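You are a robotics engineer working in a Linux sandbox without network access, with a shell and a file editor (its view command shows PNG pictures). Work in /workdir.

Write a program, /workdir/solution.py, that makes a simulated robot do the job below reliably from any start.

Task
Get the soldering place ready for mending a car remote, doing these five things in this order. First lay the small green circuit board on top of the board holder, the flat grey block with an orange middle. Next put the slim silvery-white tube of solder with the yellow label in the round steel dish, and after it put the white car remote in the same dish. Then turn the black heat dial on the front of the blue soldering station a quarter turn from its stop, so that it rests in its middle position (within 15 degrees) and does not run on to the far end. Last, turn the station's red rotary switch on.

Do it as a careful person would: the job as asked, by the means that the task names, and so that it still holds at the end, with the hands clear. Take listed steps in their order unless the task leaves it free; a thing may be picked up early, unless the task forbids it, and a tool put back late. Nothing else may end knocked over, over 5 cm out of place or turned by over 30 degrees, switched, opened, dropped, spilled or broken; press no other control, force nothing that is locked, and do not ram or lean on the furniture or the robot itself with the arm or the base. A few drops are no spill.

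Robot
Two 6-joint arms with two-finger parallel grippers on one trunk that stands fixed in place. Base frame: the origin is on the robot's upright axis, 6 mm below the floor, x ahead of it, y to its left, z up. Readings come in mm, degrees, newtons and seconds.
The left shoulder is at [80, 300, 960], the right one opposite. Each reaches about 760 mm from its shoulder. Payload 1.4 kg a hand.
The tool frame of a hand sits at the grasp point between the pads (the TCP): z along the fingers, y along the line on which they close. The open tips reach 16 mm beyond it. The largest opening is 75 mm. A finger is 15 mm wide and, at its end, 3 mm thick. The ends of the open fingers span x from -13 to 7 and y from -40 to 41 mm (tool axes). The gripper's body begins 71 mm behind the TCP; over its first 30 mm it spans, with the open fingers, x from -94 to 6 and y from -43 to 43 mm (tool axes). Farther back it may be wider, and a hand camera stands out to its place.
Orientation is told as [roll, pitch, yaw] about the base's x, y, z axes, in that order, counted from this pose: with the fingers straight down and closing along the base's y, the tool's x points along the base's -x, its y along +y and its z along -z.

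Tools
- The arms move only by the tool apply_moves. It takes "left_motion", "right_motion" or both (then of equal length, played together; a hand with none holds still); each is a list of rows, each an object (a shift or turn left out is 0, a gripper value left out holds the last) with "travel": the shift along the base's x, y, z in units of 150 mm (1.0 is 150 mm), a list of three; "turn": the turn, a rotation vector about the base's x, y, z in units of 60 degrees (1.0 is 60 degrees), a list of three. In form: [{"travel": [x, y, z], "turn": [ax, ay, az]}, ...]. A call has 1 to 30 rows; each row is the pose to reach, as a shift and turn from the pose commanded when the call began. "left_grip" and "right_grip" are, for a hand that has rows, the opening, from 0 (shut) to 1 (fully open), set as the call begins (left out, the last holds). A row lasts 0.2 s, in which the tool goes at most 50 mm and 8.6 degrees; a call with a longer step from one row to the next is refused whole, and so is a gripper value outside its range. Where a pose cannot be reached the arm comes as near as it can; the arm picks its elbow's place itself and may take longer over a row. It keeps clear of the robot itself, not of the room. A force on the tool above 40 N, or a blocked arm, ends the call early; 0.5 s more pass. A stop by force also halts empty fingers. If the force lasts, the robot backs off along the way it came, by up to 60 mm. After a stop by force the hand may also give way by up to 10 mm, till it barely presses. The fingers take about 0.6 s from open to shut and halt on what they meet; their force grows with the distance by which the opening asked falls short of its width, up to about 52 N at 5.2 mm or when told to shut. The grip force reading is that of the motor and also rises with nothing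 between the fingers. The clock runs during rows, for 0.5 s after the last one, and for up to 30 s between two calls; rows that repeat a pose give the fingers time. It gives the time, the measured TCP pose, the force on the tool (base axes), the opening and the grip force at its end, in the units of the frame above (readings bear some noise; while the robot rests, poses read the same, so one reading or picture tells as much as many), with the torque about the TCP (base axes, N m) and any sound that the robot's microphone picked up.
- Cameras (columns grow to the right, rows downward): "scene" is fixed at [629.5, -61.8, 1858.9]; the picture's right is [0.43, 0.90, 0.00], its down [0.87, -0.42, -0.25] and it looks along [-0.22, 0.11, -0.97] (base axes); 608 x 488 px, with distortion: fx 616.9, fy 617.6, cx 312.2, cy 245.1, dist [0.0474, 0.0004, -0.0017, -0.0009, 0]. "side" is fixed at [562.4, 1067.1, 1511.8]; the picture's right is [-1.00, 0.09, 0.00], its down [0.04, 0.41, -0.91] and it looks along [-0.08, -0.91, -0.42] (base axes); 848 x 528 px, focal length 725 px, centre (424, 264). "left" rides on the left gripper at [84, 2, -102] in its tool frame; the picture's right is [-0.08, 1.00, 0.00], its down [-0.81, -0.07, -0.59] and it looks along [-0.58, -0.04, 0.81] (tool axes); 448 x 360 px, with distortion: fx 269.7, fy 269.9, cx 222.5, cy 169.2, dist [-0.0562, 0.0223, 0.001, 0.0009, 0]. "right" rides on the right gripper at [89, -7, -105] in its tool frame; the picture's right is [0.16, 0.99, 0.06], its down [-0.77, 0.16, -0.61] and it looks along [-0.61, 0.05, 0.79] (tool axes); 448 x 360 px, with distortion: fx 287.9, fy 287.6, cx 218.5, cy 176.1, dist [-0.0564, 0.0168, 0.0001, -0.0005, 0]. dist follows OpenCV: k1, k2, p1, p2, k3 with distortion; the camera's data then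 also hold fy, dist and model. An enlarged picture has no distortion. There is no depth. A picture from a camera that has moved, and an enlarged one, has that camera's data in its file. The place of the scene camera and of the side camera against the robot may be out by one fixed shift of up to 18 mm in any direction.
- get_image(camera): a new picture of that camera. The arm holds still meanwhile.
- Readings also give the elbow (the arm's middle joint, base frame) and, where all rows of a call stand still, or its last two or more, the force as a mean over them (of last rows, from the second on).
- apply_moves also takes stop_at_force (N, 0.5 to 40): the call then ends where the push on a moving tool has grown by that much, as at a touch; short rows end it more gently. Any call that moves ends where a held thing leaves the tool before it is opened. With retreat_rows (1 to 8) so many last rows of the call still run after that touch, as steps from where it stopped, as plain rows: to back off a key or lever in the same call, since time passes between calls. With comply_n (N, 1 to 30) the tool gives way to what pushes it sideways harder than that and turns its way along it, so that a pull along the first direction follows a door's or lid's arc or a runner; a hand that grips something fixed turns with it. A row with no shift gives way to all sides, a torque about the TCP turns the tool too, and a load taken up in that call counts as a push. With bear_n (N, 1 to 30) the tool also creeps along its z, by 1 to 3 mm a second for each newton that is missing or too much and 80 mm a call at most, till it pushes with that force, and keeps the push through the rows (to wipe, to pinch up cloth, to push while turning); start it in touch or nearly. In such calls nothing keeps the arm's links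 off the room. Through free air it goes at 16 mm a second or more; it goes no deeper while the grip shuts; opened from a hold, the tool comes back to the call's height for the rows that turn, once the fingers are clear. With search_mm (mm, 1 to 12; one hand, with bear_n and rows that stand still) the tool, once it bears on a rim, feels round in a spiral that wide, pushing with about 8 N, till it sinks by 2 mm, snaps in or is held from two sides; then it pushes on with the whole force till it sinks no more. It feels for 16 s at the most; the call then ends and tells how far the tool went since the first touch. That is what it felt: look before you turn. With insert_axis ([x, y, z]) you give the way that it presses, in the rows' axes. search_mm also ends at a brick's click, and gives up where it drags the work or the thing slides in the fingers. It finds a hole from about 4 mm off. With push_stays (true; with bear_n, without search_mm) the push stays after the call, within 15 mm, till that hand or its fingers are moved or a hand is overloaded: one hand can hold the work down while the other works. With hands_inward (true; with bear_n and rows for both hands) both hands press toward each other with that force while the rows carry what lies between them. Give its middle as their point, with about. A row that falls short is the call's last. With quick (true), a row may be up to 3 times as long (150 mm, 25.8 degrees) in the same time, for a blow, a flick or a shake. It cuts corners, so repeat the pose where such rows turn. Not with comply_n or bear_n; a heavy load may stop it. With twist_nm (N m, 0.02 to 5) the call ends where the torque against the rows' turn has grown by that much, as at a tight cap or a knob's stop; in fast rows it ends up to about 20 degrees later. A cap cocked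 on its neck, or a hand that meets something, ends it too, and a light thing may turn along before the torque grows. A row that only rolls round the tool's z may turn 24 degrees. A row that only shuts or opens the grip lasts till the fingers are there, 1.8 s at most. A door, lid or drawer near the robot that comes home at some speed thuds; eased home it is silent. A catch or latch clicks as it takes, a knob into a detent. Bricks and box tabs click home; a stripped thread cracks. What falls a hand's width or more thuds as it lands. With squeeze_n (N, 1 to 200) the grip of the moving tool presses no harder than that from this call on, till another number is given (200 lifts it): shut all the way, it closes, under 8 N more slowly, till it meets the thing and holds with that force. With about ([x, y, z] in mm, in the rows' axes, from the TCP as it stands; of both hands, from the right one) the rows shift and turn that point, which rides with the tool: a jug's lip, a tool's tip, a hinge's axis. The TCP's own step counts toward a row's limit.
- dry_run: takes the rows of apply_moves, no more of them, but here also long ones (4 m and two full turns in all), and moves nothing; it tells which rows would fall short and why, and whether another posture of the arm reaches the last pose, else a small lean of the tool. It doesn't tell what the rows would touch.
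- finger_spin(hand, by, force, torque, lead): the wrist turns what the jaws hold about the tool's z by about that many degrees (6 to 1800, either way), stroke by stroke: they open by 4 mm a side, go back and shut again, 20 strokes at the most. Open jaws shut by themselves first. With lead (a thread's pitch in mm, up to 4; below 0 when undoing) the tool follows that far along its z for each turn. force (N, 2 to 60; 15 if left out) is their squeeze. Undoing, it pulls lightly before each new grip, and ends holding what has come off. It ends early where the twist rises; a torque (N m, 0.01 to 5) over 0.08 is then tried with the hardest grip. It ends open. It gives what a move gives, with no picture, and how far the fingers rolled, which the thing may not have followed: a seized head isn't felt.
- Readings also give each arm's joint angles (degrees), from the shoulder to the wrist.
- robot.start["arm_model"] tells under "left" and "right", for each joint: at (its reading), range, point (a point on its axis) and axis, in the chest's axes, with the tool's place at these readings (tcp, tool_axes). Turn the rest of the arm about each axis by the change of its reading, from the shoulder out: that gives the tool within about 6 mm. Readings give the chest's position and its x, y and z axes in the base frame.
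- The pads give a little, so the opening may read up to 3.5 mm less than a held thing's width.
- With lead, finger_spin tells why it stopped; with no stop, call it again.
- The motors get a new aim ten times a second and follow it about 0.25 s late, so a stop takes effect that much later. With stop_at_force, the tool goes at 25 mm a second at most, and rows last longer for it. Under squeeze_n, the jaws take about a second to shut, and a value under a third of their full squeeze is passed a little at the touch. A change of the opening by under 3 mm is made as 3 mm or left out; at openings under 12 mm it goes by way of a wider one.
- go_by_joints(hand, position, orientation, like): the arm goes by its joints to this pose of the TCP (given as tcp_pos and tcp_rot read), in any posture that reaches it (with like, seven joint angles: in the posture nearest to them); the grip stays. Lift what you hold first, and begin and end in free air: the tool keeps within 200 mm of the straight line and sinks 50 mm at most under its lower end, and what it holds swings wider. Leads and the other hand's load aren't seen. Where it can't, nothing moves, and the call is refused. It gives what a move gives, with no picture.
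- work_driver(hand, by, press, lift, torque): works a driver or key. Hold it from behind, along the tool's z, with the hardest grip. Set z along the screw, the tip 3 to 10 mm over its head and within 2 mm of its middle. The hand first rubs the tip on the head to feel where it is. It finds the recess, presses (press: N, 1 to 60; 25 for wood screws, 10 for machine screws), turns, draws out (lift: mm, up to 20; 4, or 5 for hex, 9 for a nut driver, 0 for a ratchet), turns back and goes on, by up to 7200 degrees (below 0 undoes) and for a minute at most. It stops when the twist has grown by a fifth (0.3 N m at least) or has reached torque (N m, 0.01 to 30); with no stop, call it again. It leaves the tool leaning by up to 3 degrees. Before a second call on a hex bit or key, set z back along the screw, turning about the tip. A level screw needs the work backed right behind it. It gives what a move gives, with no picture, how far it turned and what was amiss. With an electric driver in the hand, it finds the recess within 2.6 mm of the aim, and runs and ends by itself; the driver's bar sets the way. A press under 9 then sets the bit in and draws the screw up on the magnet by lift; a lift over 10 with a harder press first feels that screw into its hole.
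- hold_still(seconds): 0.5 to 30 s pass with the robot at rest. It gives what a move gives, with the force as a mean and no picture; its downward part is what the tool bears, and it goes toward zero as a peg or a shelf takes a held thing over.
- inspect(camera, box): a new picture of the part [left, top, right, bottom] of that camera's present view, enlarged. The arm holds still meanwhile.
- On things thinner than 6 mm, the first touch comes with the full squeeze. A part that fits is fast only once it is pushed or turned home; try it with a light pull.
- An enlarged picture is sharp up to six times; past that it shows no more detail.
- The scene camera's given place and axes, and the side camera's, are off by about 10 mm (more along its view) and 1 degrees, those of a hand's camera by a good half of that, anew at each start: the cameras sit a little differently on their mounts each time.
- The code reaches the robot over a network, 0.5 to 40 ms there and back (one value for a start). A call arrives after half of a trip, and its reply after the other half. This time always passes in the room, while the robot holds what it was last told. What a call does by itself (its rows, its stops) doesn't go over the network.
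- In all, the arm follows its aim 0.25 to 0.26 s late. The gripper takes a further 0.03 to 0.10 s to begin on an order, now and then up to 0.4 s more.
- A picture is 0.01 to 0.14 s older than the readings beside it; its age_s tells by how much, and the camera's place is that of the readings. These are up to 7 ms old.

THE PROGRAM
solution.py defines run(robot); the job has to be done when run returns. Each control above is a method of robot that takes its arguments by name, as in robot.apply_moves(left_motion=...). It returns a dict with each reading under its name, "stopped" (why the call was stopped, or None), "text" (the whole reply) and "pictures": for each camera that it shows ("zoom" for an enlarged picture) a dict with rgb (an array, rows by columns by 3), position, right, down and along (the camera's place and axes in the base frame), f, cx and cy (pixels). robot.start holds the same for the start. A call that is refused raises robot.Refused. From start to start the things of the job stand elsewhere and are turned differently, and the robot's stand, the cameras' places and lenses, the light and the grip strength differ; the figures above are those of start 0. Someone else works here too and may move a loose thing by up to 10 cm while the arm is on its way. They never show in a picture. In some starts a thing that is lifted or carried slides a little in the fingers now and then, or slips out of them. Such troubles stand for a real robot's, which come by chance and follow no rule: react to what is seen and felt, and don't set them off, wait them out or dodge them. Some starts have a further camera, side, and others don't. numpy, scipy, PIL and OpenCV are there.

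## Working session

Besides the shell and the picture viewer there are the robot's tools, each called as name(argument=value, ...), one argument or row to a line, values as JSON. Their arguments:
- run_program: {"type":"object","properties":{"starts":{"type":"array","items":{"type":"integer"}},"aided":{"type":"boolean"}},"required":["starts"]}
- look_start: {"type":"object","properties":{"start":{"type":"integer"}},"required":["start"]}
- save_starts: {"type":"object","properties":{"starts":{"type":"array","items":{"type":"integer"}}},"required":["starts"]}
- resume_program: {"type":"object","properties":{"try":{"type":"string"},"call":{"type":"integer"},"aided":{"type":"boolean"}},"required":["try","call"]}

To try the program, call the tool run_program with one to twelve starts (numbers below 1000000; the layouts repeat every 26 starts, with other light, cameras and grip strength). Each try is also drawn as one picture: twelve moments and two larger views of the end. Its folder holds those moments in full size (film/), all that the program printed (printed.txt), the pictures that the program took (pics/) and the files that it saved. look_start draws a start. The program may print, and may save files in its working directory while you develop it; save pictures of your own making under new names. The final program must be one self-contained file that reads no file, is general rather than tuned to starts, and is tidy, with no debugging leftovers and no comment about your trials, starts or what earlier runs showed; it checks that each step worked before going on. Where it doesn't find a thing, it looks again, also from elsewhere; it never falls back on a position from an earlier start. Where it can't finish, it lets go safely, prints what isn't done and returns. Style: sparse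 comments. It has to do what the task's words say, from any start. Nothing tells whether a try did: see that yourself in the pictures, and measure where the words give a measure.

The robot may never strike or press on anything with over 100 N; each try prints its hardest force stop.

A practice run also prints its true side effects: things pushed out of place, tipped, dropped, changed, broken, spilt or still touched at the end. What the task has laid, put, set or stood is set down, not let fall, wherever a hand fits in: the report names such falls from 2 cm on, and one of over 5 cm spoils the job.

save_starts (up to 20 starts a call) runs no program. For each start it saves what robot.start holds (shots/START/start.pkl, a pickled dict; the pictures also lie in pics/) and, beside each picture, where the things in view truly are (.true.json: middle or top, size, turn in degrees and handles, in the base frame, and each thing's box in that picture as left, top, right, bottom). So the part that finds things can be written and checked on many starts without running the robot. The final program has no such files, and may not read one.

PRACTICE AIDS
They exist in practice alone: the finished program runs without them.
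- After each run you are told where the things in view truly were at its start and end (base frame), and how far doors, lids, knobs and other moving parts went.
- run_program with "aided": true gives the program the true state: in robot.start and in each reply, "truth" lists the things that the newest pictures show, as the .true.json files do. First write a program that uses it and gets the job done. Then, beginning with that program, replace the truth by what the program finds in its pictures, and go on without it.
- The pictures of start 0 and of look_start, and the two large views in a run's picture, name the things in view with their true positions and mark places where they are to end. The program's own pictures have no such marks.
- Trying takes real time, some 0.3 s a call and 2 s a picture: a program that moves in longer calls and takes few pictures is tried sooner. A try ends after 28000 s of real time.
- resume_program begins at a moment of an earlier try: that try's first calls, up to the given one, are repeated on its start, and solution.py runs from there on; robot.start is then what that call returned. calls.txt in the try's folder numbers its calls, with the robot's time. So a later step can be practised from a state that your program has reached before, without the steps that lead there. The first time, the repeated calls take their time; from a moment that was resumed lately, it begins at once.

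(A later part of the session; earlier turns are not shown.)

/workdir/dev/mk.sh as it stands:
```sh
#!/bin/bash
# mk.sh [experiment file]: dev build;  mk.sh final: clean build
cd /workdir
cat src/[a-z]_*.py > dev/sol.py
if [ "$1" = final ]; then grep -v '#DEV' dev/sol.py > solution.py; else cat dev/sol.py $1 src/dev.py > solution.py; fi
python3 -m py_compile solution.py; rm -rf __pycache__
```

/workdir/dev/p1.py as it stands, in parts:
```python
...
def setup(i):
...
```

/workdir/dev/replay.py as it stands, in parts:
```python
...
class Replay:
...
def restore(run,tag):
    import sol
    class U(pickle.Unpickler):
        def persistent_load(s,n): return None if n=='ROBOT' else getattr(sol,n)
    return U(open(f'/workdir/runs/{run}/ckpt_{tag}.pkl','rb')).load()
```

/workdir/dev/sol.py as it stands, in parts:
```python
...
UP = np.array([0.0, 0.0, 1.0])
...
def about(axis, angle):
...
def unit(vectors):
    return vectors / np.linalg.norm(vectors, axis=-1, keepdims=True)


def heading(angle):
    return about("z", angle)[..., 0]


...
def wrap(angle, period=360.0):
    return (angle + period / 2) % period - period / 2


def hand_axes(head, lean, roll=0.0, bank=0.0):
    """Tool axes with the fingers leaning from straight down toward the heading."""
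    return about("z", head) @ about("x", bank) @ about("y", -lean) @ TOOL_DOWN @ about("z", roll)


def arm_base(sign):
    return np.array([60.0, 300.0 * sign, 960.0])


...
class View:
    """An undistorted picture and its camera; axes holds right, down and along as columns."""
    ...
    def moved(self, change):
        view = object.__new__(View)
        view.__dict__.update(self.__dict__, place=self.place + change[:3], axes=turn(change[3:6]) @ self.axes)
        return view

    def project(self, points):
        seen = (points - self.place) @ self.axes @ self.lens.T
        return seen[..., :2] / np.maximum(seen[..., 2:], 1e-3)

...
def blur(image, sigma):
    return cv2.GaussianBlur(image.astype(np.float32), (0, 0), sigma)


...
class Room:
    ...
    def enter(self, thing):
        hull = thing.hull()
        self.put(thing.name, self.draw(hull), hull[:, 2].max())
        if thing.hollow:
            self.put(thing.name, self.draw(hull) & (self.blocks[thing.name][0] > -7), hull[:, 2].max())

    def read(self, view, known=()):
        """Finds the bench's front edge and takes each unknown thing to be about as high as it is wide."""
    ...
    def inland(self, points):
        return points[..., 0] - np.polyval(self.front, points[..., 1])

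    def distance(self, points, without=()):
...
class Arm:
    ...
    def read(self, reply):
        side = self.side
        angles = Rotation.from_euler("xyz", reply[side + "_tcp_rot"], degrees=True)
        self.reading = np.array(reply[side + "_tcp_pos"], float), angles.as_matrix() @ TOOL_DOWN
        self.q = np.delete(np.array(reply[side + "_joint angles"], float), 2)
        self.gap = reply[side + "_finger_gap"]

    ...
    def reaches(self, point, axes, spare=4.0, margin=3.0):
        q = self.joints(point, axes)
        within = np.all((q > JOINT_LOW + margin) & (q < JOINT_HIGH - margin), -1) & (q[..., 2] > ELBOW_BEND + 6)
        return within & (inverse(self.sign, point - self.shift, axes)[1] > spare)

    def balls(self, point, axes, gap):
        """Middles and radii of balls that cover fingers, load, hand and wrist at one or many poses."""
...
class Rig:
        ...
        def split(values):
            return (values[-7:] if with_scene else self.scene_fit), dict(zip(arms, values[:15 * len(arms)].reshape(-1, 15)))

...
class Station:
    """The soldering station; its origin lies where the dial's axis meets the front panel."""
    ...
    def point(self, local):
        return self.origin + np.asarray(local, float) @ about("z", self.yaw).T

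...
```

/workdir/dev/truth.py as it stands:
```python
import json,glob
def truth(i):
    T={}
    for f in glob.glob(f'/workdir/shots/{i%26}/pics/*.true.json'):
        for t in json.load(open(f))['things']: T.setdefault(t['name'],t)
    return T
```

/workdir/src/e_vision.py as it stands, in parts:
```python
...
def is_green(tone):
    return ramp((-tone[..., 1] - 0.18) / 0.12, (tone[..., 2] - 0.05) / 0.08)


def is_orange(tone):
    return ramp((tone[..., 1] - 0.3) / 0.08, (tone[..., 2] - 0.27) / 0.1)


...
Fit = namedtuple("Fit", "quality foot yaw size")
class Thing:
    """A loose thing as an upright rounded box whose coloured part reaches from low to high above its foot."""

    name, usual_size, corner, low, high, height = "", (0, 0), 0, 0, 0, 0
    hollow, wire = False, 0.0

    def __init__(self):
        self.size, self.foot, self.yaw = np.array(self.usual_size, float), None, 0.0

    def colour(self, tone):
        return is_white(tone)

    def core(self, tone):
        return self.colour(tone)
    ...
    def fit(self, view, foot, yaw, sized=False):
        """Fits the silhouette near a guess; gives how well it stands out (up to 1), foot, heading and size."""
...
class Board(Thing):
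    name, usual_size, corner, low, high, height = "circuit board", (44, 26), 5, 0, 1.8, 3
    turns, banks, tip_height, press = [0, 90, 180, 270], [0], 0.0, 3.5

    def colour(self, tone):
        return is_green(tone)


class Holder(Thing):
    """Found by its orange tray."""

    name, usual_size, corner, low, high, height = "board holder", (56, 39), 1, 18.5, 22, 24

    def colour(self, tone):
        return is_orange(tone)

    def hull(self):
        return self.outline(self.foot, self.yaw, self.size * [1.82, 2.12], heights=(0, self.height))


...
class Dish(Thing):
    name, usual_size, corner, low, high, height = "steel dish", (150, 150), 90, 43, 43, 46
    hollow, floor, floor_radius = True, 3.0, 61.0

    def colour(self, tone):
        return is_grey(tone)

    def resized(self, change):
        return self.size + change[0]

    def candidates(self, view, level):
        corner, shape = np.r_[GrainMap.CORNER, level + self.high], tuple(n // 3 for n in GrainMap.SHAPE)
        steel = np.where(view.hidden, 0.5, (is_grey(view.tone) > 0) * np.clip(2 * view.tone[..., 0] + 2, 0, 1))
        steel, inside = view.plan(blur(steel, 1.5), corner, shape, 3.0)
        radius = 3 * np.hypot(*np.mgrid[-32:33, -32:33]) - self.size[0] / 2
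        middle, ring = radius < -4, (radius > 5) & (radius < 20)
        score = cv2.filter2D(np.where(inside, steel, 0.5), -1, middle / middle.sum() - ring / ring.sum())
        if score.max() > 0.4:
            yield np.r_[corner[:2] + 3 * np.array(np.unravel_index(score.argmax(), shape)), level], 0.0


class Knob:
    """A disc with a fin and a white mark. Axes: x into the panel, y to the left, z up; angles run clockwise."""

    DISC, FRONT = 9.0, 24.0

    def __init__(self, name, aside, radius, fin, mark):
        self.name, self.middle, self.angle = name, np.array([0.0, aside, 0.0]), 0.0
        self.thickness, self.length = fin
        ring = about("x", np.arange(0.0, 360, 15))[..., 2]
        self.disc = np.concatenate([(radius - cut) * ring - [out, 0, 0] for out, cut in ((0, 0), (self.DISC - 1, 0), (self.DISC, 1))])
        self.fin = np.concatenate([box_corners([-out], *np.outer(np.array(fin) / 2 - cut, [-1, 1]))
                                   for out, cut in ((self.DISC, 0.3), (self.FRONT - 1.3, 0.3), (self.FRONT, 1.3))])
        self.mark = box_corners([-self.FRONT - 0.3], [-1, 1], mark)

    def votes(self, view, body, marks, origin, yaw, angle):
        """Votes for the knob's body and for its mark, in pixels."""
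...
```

View /tmp/a.png

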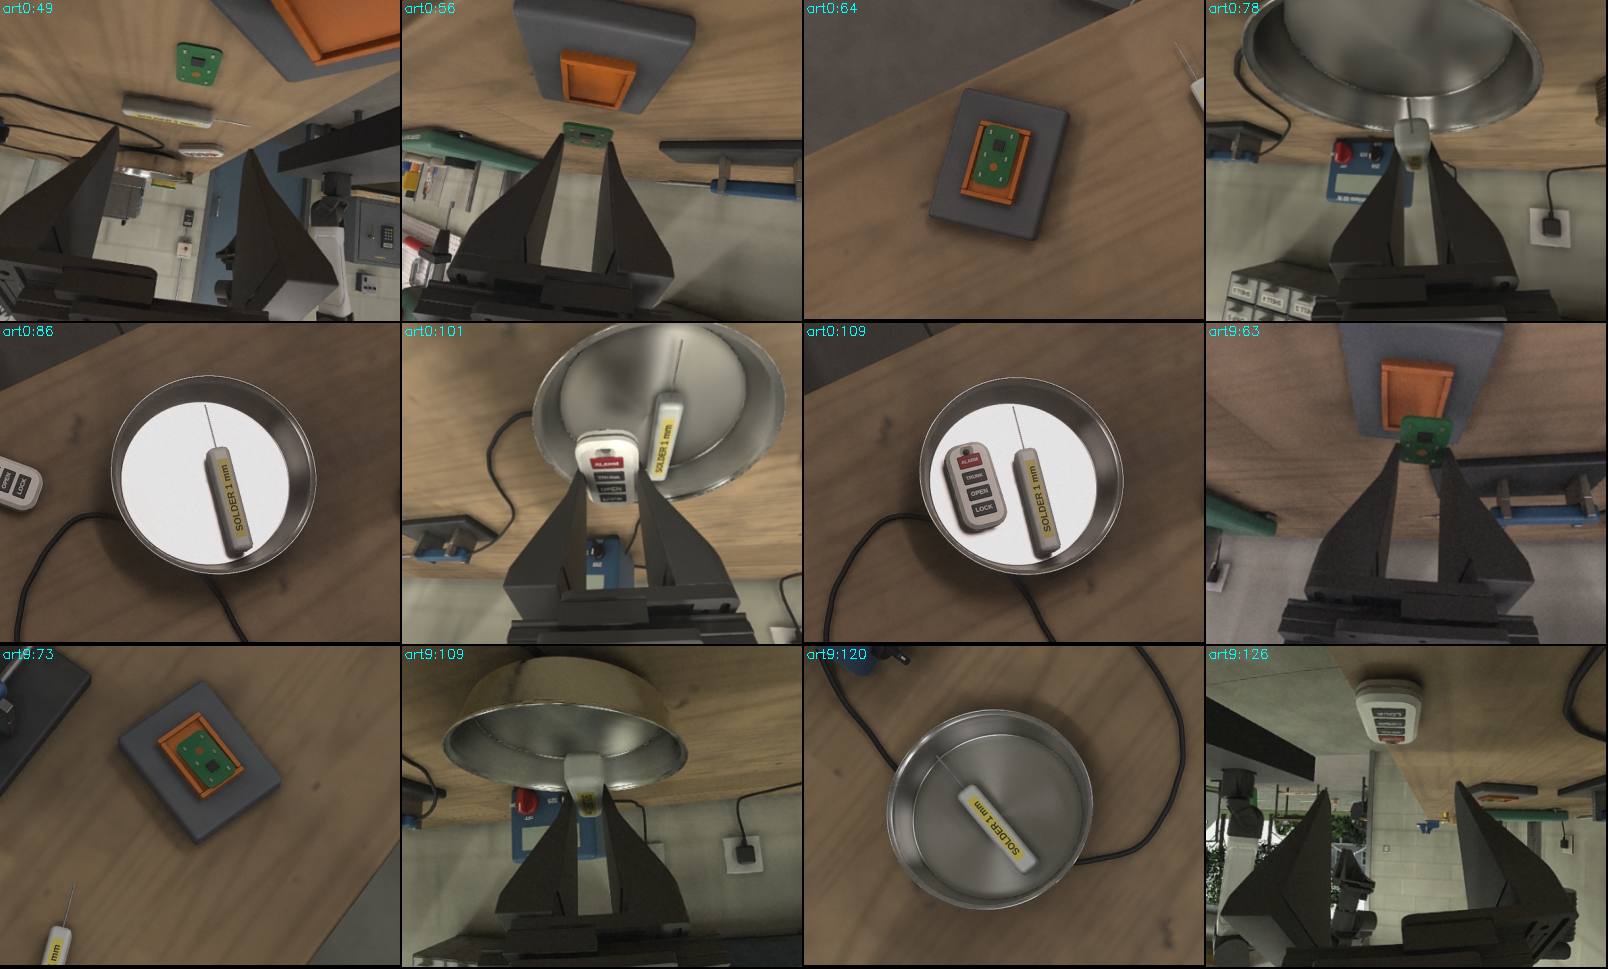

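```bash
cd /workdir && python3 - <<'E'
p='src/e_vision.py';s=open(p).read()
s=s.replace("    hollow, wire = False, 0.0\n","    hollow, grey, wire = False, True, 0.0\n")
s=s.replace("    turns, banks, tip_height, press = [0, 90, 180, 270], [0], 0.0, 3.5\n","    grey, turns, banks, tip_height, press = False, [0, 90, 180, 270], [0], 0.0, 3.5\n")
s=s.replace('''(56, 39), 1, 18.5, 22, 24

    def colour(self, tone):
        return is_orange(tone)
''','''(56, 39), 1, 14, 22, 24
    grey, laden, floor = False, False, 19.0

    def colour(self, tone):
        return np.maximum(is_orange(tone), is_green(tone)) if self.laden else is_orange(tone)
''')
s=s.replace("True, 3.0, 61.0","True, 14.0, 61.0")
s=s.replace('''            yield np.r_[corner[:2] + 3 * np.array(np.unravel_index(score.argmax(), shape)), level], 0.0
''','''            yield np.r_[corner[:2] + 3 * np.array(np.unravel_index(score.argmax(), shape)), level], 0.0

    def content(self, view, thing):
        """Fits a thing inside the dish by its four edges, as its colour does not stand out there."""
        grid = np.insert(np.moveaxis(np.mgrid[-80:81, -80:81], 0, -1), 2, 0, -1)
        light = np.log(blur(view.rgb, 1.2).mean(2) + 8)
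        (length, width), fits = np.round(thing.size).astype(int), []
        for yaw in np.arange(0.0, 180, 3):
            feet = self.foot + self.floor * UP + grid @ about("z", yaw).T
            image = cv2.remap(light, view.project(feet + 0.6 * thing.height * UP).astype(np.float32), None, cv2.INTER_LINEAR)
            along, across = np.abs(np.gradient(blur(image, 0.6)))
            ends = cv2.blur(cv2.dilate(np.clip(25 * (along - across), 0, 1), np.ones((5, 1))), (width // 2, 1))
            sides = cv2.blur(cv2.dilate(np.clip(25 * (across - along), 0, 1), np.ones((1, 3))), (1, length - 2 * thing.corner))
            edges = [np.roll(ends, k * (length // 2), 0) for k in (-1, 1)] + [np.roll(sides, k * (width // 2), 1) for k in (-1, 1)]
            score = blur((np.min(edges, 0) + np.mean(edges, 0)) / 2, 0.7) * (np.linalg.norm(grid, axis=-1) < 50)
            fits.append(Fit(score.max(), feet.reshape(-1, 3)[score.argmax()], yaw, thing.size))
        return max(fits, key=lambda fit: fit.quality)
''')
open(p,'w').write(s)
E
dev/mk.sh dev/e6.py; cd dev; python3 - <<'E'
from replay import *
for r,ids in(('011_start0',(43,86,109)),('011_start9',(41,120))):
    pl=restore(r,'moved');log=Replay(r).log
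    for i in ids:
        v=View(log[i][2]['pictures']['zoom'],True).moved(pl.rig.scene_fit)
        print(r,i,[(round(float(f.quality),2),(f.foot-t.foot)[:2].round(),round(wrap(f.yaw-t.yaw,180))) for t in(pl.tube,pl.remote) for f in[pl.dish.content(v,t)]])
log=Replay('011_start0').log
for i in(84,85,92,93,94): print(i,log[i][0],len(log[i][1].get('left_motion',[])),log[i][2]['time'],log[i][2]['left_joint angles'],[l for l in log[i][2]['text'].split('\n') if not l.startswith(('left','right','time','chest'))])
E
```

```text
011_start0 43 [(0.22, array([-5., 41.]), 12), (0.26, array([-13., -17.]), -36)]
011_start0 86 [(0.99, array([-1.,  2.]), 0), (0.38, array([ 7., 58.]), -81)]
011_start0 109 [(0.99, array([-1.,  2.]), 0), (1.0, array([-3.,  0.]), 3)]
011_start9 41 [(0.42, array([51., -4.]), 27), (0.37, array([167., 122.]), 50)]
011_start9 120 [(1.0, array([  8., -10.]), 0), (0.47, array([241.,  81.]), -58)]
84 apply_moves 22 151.1 [-52.7, -6.2, 0.0, 95.1, 79.2, 90.2, 0.4] []
85 go_by_joints 0 151.8 [-52.6, -6.2, 0.0, 95.1, 79.2, 90.2, 0.4] []
92 apply_moves 26 159.4 [30.3, 38.8, 0.0, 54.3, 79.8, 105.5, 73.3] []
93 go_by_joints 0 160.1 [30.2, 38.7, 0.0, 54.4, 79.7, 105.5, 73.3] []
94 apply_moves 2 161.0 [30.4, 39.5, 0.0, 52.8, 80.2, 105.9, 73.7] []
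```

```bash
cd /workdir; cat dev/e4.py dev/e5.py; for r in 009 010; do grep -v '^$' runs/${r}_start20/printed.txt | grep -v settle | cut -c1-130 | tr -s ' ' | head -48; done
```

```text
def experiment(robot):
    rig=restore(robot,'/workdir/runs/007_start20/ckpt_a.pkl');L,R=rig.arms;T=robot.truth
    L.lags=np.array([JOINT_LAG,-JOINT_LAG]);L.shift=np.zeros(3)
    p,A=L.pose();L.glide((p+[-30,0,110],A))
    def lag(t): print(t,(inverse(1,*L.command)[0]-inverse(1,*L.reading)[0]).round(2),(L.reading[0]-L.command[0]).round(1),L.gap)
    A=hand_axes(-20,55,90);p=np.array([640,60,rig.bench+90])
    for k in range(3):
        L.swing(p-60*A[:,2],A,gap=22);lag('swing');L.glide((p,A),step=6);lag('glide')
        if k==0: L.read(robot.hold_still(seconds=3));lag('still');L.grip(None,6);lag('rows');L.grip(None,6);lag('rows')
        if k==1: L.grip(0,6);lag('shut');L.grip(30,6);lag('open')
        if k==2: L.grip(0,6,squeeze_n=15);lag('squeeze');L.grip(30,6);lag('open')
    c=rig.overview.moved(rig.scene_fit).place
    m=np.array([600,230,rig.bench+230]);z=np.cross(np.cross(c-m,heading(-8)),c-m);z/=np.linalg.norm(z)
    for roll,gap in [(r,20) for r in range(-105,106,15)]+[(r,75) for r in(90,45,0,-45)]:
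        A=hand_axes(bearing(z),np.degrees(np.arccos(-z[2])),roll);p=m+A@[44,0,90]
        if not L.reaches(p,A): print('no',roll,L.joints(p,A));continue
        L.swing(p,A,gap=gap);rig.scene_view(m-20*z,170)
def fork(head,lean,yaw,ang):
    F=about('z',yaw)@about('x',ang);R=hand_axes(head,lean,ang);z=R[:,2]
    n,u=F[:,1],F[:,2]
    y1=n-z*(z@n);y2=np.cross(u,z);y=y1/np.linalg.norm(y1)+y2/np.linalg.norm(y2);y/=np.linalg.norm(y)
    return np.c_[np.cross(y,z),y,z]
def experiment(robot):
    rig=restore(robot,'/workdir/runs/007_start20/ckpt_a.pkl');L,R=rig.arms;T=robot.truth
    for a in rig.arms: a.mount=rig.mounts[a]
    L.lags=np.array([JOINT_LAG,-JOINT_LAG]);L.shift=np.zeros(3)
    p,A=L.pose();L.glide((p+[-30,0,60],A));rig.hand_view(L)
    def relax(): L.play([L.joints(*L.pose())[0]])
    for name in('soldering heat dial','soldering station switch'):
      for a0,a1,l0,l1 in [(30,90,62,62),(40,100,65,61),(50,105,69,62),(60,98,74,68),(-105,-45,62,67),(-90,-35,65,63)]:
        yaw=bearing(T[name]['axis']);G=np.array(T[name]['pivot'])+about('z',yaw)@[-19,0,0]
        def P(a,hd,ln,back=0):
            A=fork(hd,ln,yaw,a);return G-(9.5+back)*A[:,2],A
        def show(tag):
            rig.hand_view(L,G,45);p,A=L.pose()
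            print('  ',tag,'knob',T[name]['now'],'gap',L.gap,'dev',(p+9.5*A[:,2]-G).round(0),end=';')
        print(name[-6:],a0,a1,T[name]['pivot'])
        wide=34 if 'dial' in name else 41
        L.swing(*P(a0,-12,l0,45),gap=wide);L.glide(P(a0,-12,l0,12));L.glide(P(a0,-12,l0),step=6);relax()
        L.grip(0,6,squeeze_n=25);show('shut')
        L.glide(*[P(a0+(a1-a0)*t,-12,l0+(l1-l0)*t) for t in np.linspace(0,1,7)[1:]],step=6);show('roll')
        relax();L.grip(wide);L.glide(P(a1,-12,l1,45));show('open');print()
        if T[name]['now']>30:
            L.swing(*P(90,-8,60,45),gap=26);L.glide(P(90,-8,60,12));L.glide(P(90,-8,60),step=6);relax();L.grip(0,6,squeeze_n=15)
            L.glide(*[P(a,-8,60) for a in range(80,19,-10)],step=6);relax();L.grip(30);L.glide(P(20,-8,60,45))
    # pull
    name='soldering heat dial';G=np.array(T[name]['pivot'])+about('z',yaw)@[-19,0,0]
    L.swing(*P(85,-15,72,45),gap=34);L.glide(P(85,-15,72,12));L.glide(P(85,-15,72),step=6);relax();L.grip(0,6,squeeze_n=30);show('pullgrip');print()
    for k in range(6):
        G=G-10*heading(-15);L.glide(P(85,-15,72),step=5);show('pull');print(T[name]['pivot'],T[name]['axis'],L.force)
    for k in range(5):
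        G=G+10*heading(-15);L.glide(P(85,-15,72),step=5);show('push');print(T[name]['pivot'],T[name]['axis'],L.force)
swing [ 0.11 -0.6 0.27 -0.51 0.06 -0.05] [ 0.6 0.7 -5.5] 22.3
glide [-0.14 0.73 -0.26 -0.17 -0.15 -0.14] [-1.9 -0.3 5.2] 22.3
still [-0.14 0.73 -0.26 -0.17 -0.15 -0.14] [-1.9 -0.3 5.2] 22.3
rows [-0.14 0.73 -0.26 -0.17 -0.15 -0.14] [-1.9 -0.3 5.2] 22.3
rows [-0.14 0.73 -0.26 -0.17 -0.15 -0.14] [-1.9 -0.3 5.2] 22.3
swing [ 0.29 -0.73 0.54 0.53 0.44 0.48] [ 4.4 -0.4 -1.1] 22.3
glide [-0.19 0.81 -0.49 0.01 -0.12 -0.14] [-2.4 -0.7 4.8] 22.3
shut [-0.18 0.86 -0.61 0.19 -0.07 -0.21] [-2.4 -0.8 4.9] 0.0
open [-0.16 0.8 -0.47 0.02 -0.04 -0.21] [-2.3 -0.7 4.7] 30.0
swing [ 0.19 -0.57 0.65 0.15 0.21 0.29] [ 3.4 -0.3 -0. ] 22.0
glide [-0.17 0.7 -0.35 -0.36 -0.18 -0.09] [-2.6 -0.1 3.6] 22.0
squeeze [-0.15 0.7 -0.41 -0.1 -0.2 -0.07] [-2.1 -0.1 4. ] 0.0
open [-0.16 0.67 -0.33 -0.05 -0.22 -0.06] [-1.8 -0.3 4.5] 30.0
cpu 0
t dial 30 90 [714.0, 107.0, 928.0]
 !! 7 apply_moves stopped in row 1 (left hand): the held thing left the tool; the commanded pose is now the measured one []
 shut knob 0.9 gap 0.0 dev [-14. 12. -7.]; roll knob -0.0 gap 0.0 dev [ -5. 11. -10.]; open knob 0.7 gap 34.0 dev [-36. 
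t dial 40 100 [726.0, 102.0, 928.0]
 !! 21 apply_moves stopped in row 1 (left hand): the held thing left the tool; the commanded pose is now the measured one []
 shut knob -0.0 gap 0.0 dev [-10. 10. -5.]; roll knob 1.1 gap 0.0 dev [-1. 13. 3.]; open knob 1.3 gap 34.0 dev [-39. 9.
t dial 50 105 [727.0, 101.0, 928.0]
 shut knob 4.8 gap 0.0 dev [-6. 5. 13.]; roll knob 1.5 gap 0.0 dev [ 4. -1. 15.]; open knob 1.1 gap 34.0 dev [-39. 9. 16
t dial 60 98 [730.0, 101.0, 928.0]
 shut knob 40.5 gap 11.2 dev [-3. -5. 9.]; !! 47 apply_moves None ['heard: click']
 roll knob 102.3 gap 8.4 dev [-4. -9. -2.]; open knob 88.8 gap 34.4 dev [-41. 7. 14.];
 !! 60 apply_moves None ['heard: click']
t dial -105 -45 [730.0, 101.0, 928.0]
 shut knob -0.0 gap 29.7 dev [ 1. -1. 2.]; roll knob 37.5 gap 23.9 dev [ -1. -14. 12.]; !! 72 apply_moves None ['heard: cli
 open knob 0.0 gap 34.2 dev [-39. 1. 27.];
t dial -90 -35 [731.0, 88.0, 928.0]
 shut knob 0.0 gap 28.8 dev [-0. 0. 1.]; roll knob 53.0 gap 23.9 dev [-3. 0. -2.]; !! 83 apply_moves None ['heard: click']
 open knob 90.0 gap 34.0 dev [-41. 6. 15.];
 !! 91 apply_moves stopped in row 7 (left hand): the held thing left the tool; the commanded pose is now the measured one []
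switch 30 90 [743.0, 31.0, 928.0]
 !! 101 apply_moves stopped in row 1 (left hand): the held thing left the tool; the commanded pose is now the measured one []
 shut knob 0.4 gap 0.0 dev [-12. 7. -20.]; roll knob 0.1 gap 0.0 dev [-3. 13. -9.]; open knob 1.5 gap 41.2 dev [-38. 9. 
switch 40 100 [749.0, 27.0, 928.0]
 shut knob 2.4 gap 19.3 dev [ 3. -1. 17.]; !! 115 apply_moves stopped in row 4 (left hand): the held thing left the tool; the c
 roll knob 0.0 gap 0.0 dev [ 1. -11. 17.]; open knob 0.0 gap 41.4 dev [-39. 9. 18.];
switch 50 105 [749.0, 27.0, 928.0]
 shut knob 5.3 gap 22.3 dev [ 1. -1. 12.]; !! 127 apply_moves stopped in row 6 (left hand): the held thing left the tool; the c
 roll knob 0.3 gap 0.0 dev [ -2. -10. 11.]; open knob 0.0 gap 41.4 dev [-38. 12. 19.];
switch 60 98 [749.0, 27.0, 928.0]
 shut knob 1.7 gap 0.0 dev [-7. 2. 17.]; roll knob 1.8 gap 0.0 dev [ 3. -1. 18.]; open knob 1.4 gap 41.3 dev [-41. 12. 14
switch -105 -45 [755.0, 24.0, 928.0]
 shut knob 2.1 gap 0.0 dev [ -3. -11. 19.]; roll knob 1.7 gap 0.0 dev [ -7. -10. 8.]; open knob 0.7 gap 41.4 dev [-39. 1
switch -90 -35 [756.0, 24.0, 928.0]
 shut knob 0.8 gap 37.0 dev [-1. -0. 2.]; roll knob 42.8 gap 33.0 dev [-3. -1. -3.]; !! 168 apply_moves None ['heard: click'
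 open knob 0.0 gap 41.2 dev [-38. 8. 27.];
 pullgrip knob 91.3 gap 19.5 dev [0. 1. 4.];
 !! 177 apply_moves stopped in row 4 (left hand): the held thing left the tool; the commanded pose is now the measured one []
 pull knob 91.0 gap 8.7 dev [ 2. -2. 1.];[737.0, 79.0, 928.0] [0.95, 0.32, 0.0] [ 1.6 0.7 -0.3]
 pull knob 90.0 gap 8.5 dev [ 5. -2. 2.];[732.0, 81.0, 928.0] [0.95, 0.3, 0.0] [13. -3. 0.4]
 pull knob 89.3 gap 8.3 dev [ 6. -0. 3.];[724.0, 85.0, 928.0] [0.96, 0.27, 0.0] [19.2 -4.9 0.7]
 pull knob 89.1 gap 7.8 dev [6. 0. 2.];[716.0, 88.0, 928.0] [0.97, 0.25, 0.0] [11.5 -3. -0.3]
 pull knob 88.6 gap 7.7 dev [7. 0. 3.];[706.0, 90.0, 928.0] [0.97, 0.23, 0.0] [12.6 -1.7 -0.8]
 pull knob 88.6 gap 7.6 dev [8. 0. 3.];[698.0, 93.0, 928.0] [0.98, 0.22, 0.0] [15.3 -3.4 -0.1]
 push knob 89.3 gap 7.4 dev [-1. 2. 1.];[698.0, 93.0, 928.0] [0.98, 0.22, 0.0] [-4.8 2. 2.5]
 push knob 89.6 gap 7.4 dev [-6. 6. 1.];[701.0, 91.0, 928.0] [0.97, 0.23, 0.0] [-14.3 5.7 3.2]
 push knob 90.0 gap 7.6 dev [-8. 5. 1.];[709.0, 88.0, 928.0] [0.97, 0.24, 0.0] [-13.9 2.9 5. ]
 push knob 90.1 gap 7.4 dev [-8. 5. 1.];[719.0, 85.0, 928.0] [0.97, 0.24, 0.0] [-18.5 4.3 4.3]
 push knob 90.6 gap 7.4 dev [-8. 4. 0.];[728.0, 81.0, 928.0] [0.97, 0.26, 0.0] [-15.7 3.6 2.6]
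```

```bash
cd /workdir/dev; cat > k4.py <<'E'
from p1 import *
PS,AL=np.meshgrid(np.arange(-40,41,5.),np.arange(12,49,1.5),indexing='ij')
def poses(ang,span):
    z=hand_axes(PS,90-AL)[...,2];F=about('x',ang);n,u=F[:,1],F[:,2]
    y=unit(unit(n-z*(z@n)[...,None])+unit(np.cross(u,z)));A=np.stack([np.cross(y,z),y,z],-1)
    deep=np.maximum(-7*A[...,0,0],6*A[...,0,0])+(span/2+2)*np.abs(y[...,0])
    tip=np.array([-19.5,0,0])+z*((8-deep)/z[...,0])[...,None]
    return tip-16*z,A,np.degrees(np.arcsin(y[...,0])),np.degrees(np.arcsin(-A[...,0,0]))
SH=np.array([[0,0,0]]+[r*heading(a) for r in(15,30,42,60,80,100,130,160) for a in range(0,360,30)])
def feas(arm,pl,o,yaw,angs,span,t0,t1):
    F=about('z',yaw);reach=None;room=pl.room;D=pl.dish.foot+46*UP
    for a in angs:
        p,A,t,s=poses(a,span);p=o+p@F.T;A=F@A
        ok=arm.reaches(p,A,2,2)&(np.abs(t)<min(t1,t0+.5*(a-angs[0])))&(s<43)&(s>-25)
        if not ok.any(): return np.zeros(len(SH),bool)
        m,r=arm.balls(p[ok],A[ok],24);m,r=m[:,r>6],r[r>6]
        c=(room.distance(m,[t.name for t in pl.loose if t is not pl.holder]+[Station.name])-r).min(1)>3.5
        g=np.zeros((len(SH),)+PS.shape,bool);m=m[c];ok[ok]=c
        low=(m[...,2]-r<D[2]+8).any(0);m,r=m[:,low],r[low]
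        for k,sh in enumerate(SH):
            d=np.maximum(np.linalg.norm(m[...,:2]-(D+sh)[:2],axis=-1)-75,0)
            g[k][ok]=(np.hypot(d,np.maximum(m[...,2]-D[2],0))-r).min(1,initial=99)>5
        reach=g if reach is None else g&ndimage.maximum_filter(reach,(1,3,5))
    return reach.any((1,2))
V={'A':(range(10,71,10),8,24,33),'B':(range(-85,-34,10),24,21,21),'C':(range(35,96,10),20,12,24),'D':(range(50,101,10),24,17,22)}
for i in map(int,sys.argv[1:]):
    pl=setup(i);st=pl.station;room=pl.room;o,yaw=st.origin,st.yaw;way=unit(np.r_[(arm_base(1)-o)[:2],0]);out={k:[] for k in V}
    for pull in range(0,81,10):
        st.origin=o+pull*way;room.enter(st)
        free=(room.distance(pl.dish.foot+SH+3*UP,['bench']+[t.name for t in pl.loose if t is not pl.holder])>80)&(room.inland(pl.dish.foot+SH)>55);free[0]=True
        for k,v in V.items():
            if len(out[k])==2 or out[k] and out[k][-1][1]==0: continue
            ok=free&np.all([np.any([feas(a,pl,st.point(kn.middle),yaw,*v) for a in pl.rig.arms],0) for kn in st.knobs],0)
            if ok.any():
                r=round(np.linalg.norm(SH[ok.argmax()]))
                if not out[k] or r<out[k][-1][1]: out[k].append((pull,r))
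    print(i,o.round()[:2],round(yaw),'dish',(pl.dish.foot-o)[:2].round(),*[k+str(v).replace(' ','') for k,v in out.items()],flush=True)
E
(python3 k4.py $(seq 0 12) > /tmp/o1 & python3 k4.py $(seq 13 25) > /tmp/o2; wait); cat /tmp/o1 /tmp/o2
```

```text
0 [752.  95.] 0 dish [-226.  113.] A[(30,30),(60,15)] B[(0,0)] C[(40,30),(60,15)] D[(10,30),(80,15)]
1 [710. 176.] 4 dish [-168.   79.] A[(0,30),(10,15)] B[(0,30)] C[(0,15),(20,0)] D[(0,30),(10,15)]
2 [766.  10.] -6 dish [-262.  121.] A[(40,30),(70,15)] B[(40,0)] C[(30,0)] D[(0,0)]
3 [720. 170.] 5 dish [-132.   79.] A[(0,15),(10,0)] B[(0,60)] C[(0,15),(10,0)] D[(0,15)]
4 [742.  25.] -1 dish [-138.   44.] A[(20,100),(50,42)] B[(0,60)] C[(20,30)] D[(0,100),(20,80)]
5 [708.  48.] -6 dish [-284.  113.] A[(0,0)] B[(0,0)] C[(0,0)] D[(0,0)]
6 [736.  19.] -3 dish [-284.   32.] A[(10,0)] B[(0,0)] C[(10,0)] D[(0,0)]
7 [808.  43.] -6 dish [-232.  104.] A[] B[(70,30)] C[(60,100)] D[(40,42)]
8 [744.  64.] -5 dish [-204.  121.] A[(20,42),(30,30)] B[(0,0)] C[(10,42),(30,30)] D[(0,30),(70,15)]
9 [792.  28.] -2 dish [-150.   56.] A[(70,80)] B[(60,130)] C[(60,80),(80,42)] D[(40,100),(50,80)]
10 [810. 246.] 4 dish [-152.   38.] A[(50,42)] B[(20,80)] C[(40,60),(50,30)] D[(10,80),(30,60)]
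11 [708. 137.] 4 dish [-170.    0.] A[(0,100),(30,80)] B[(0,60)] C[(0,100),(30,80)] D[(0,80)]
12 [742.  -9.] -3 dish [-184.  -21.] A[(30,100),(60,80)] B[(0,80),(80,60)] C[(0,100)] D[(0,80)]
13 [728. 178.] 4 dish [-164.   81.] A[(0,30),(10,15)] B[(0,30)] C[(0,30),(10,15)] D[(0,30),(20,15)]
14 [730.  49.] 1 dish [-176.   13.] A[(10,80)] B[(0,42)] C[(10,100),(20,80)] D[(0,100)]
15 [816.  53.] -5 dish [-272.  114.] A[] B[(70,0)] C[(80,60)] D[(50,15)]
16 [790. 119.] 6 dish [-268.   81.] A[(50,42)] B[(20,0)] C[(70,42)] D[(40,30)]
17 [742. 125.] -6 dish [-122.   76.] A[(0,42),(10,30)] B[(0,60)] C[(0,42),(10,30)] D[(0,42),(10,30)]
18 [778. 221.] 5 dish [-158.   38.] A[(20,60),(40,42)] B[(0,42)] C[(20,60),(40,42)] D[(0,80),(30,60)]
19 [812.  83.] 3 dish [-244.   69.] A[] B[(60,15)] C[] D[(60,60)]
20 [716. 107.] 5 dish [-260.   91.] A[(0,0)] B[(0,0)] C[(10,0)] D[(0,0)]
21 [782. 113.] 5 dish [-114.   88.] A[(60,0)] B[(20,80),(60,60)] C[(70,0)] D[(40,15)]
22 [706. 176.] 7 dish [-132.  106.] A[(0,0)] B[(0,60),(80,42)] C[(0,0)] D[(0,0)]
23 [744. 171.] 5 dish [-134.   34.] A[(0,80),(10,60)] B[(0,80)] C[(0,80),(10,60)] D[(0,80),(10,60)]
24 [720.  33.] 3 dish [-228.   91.] A[(0,30),(30,0)] B[(0,0)] C[(0,0)] D[(0,30)]
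25 [702.  96.] -3 dish [-186.  117.] A[(0,0)] B[(0,0)] C[(0,0)] D[(0,15),(20,0)]
```

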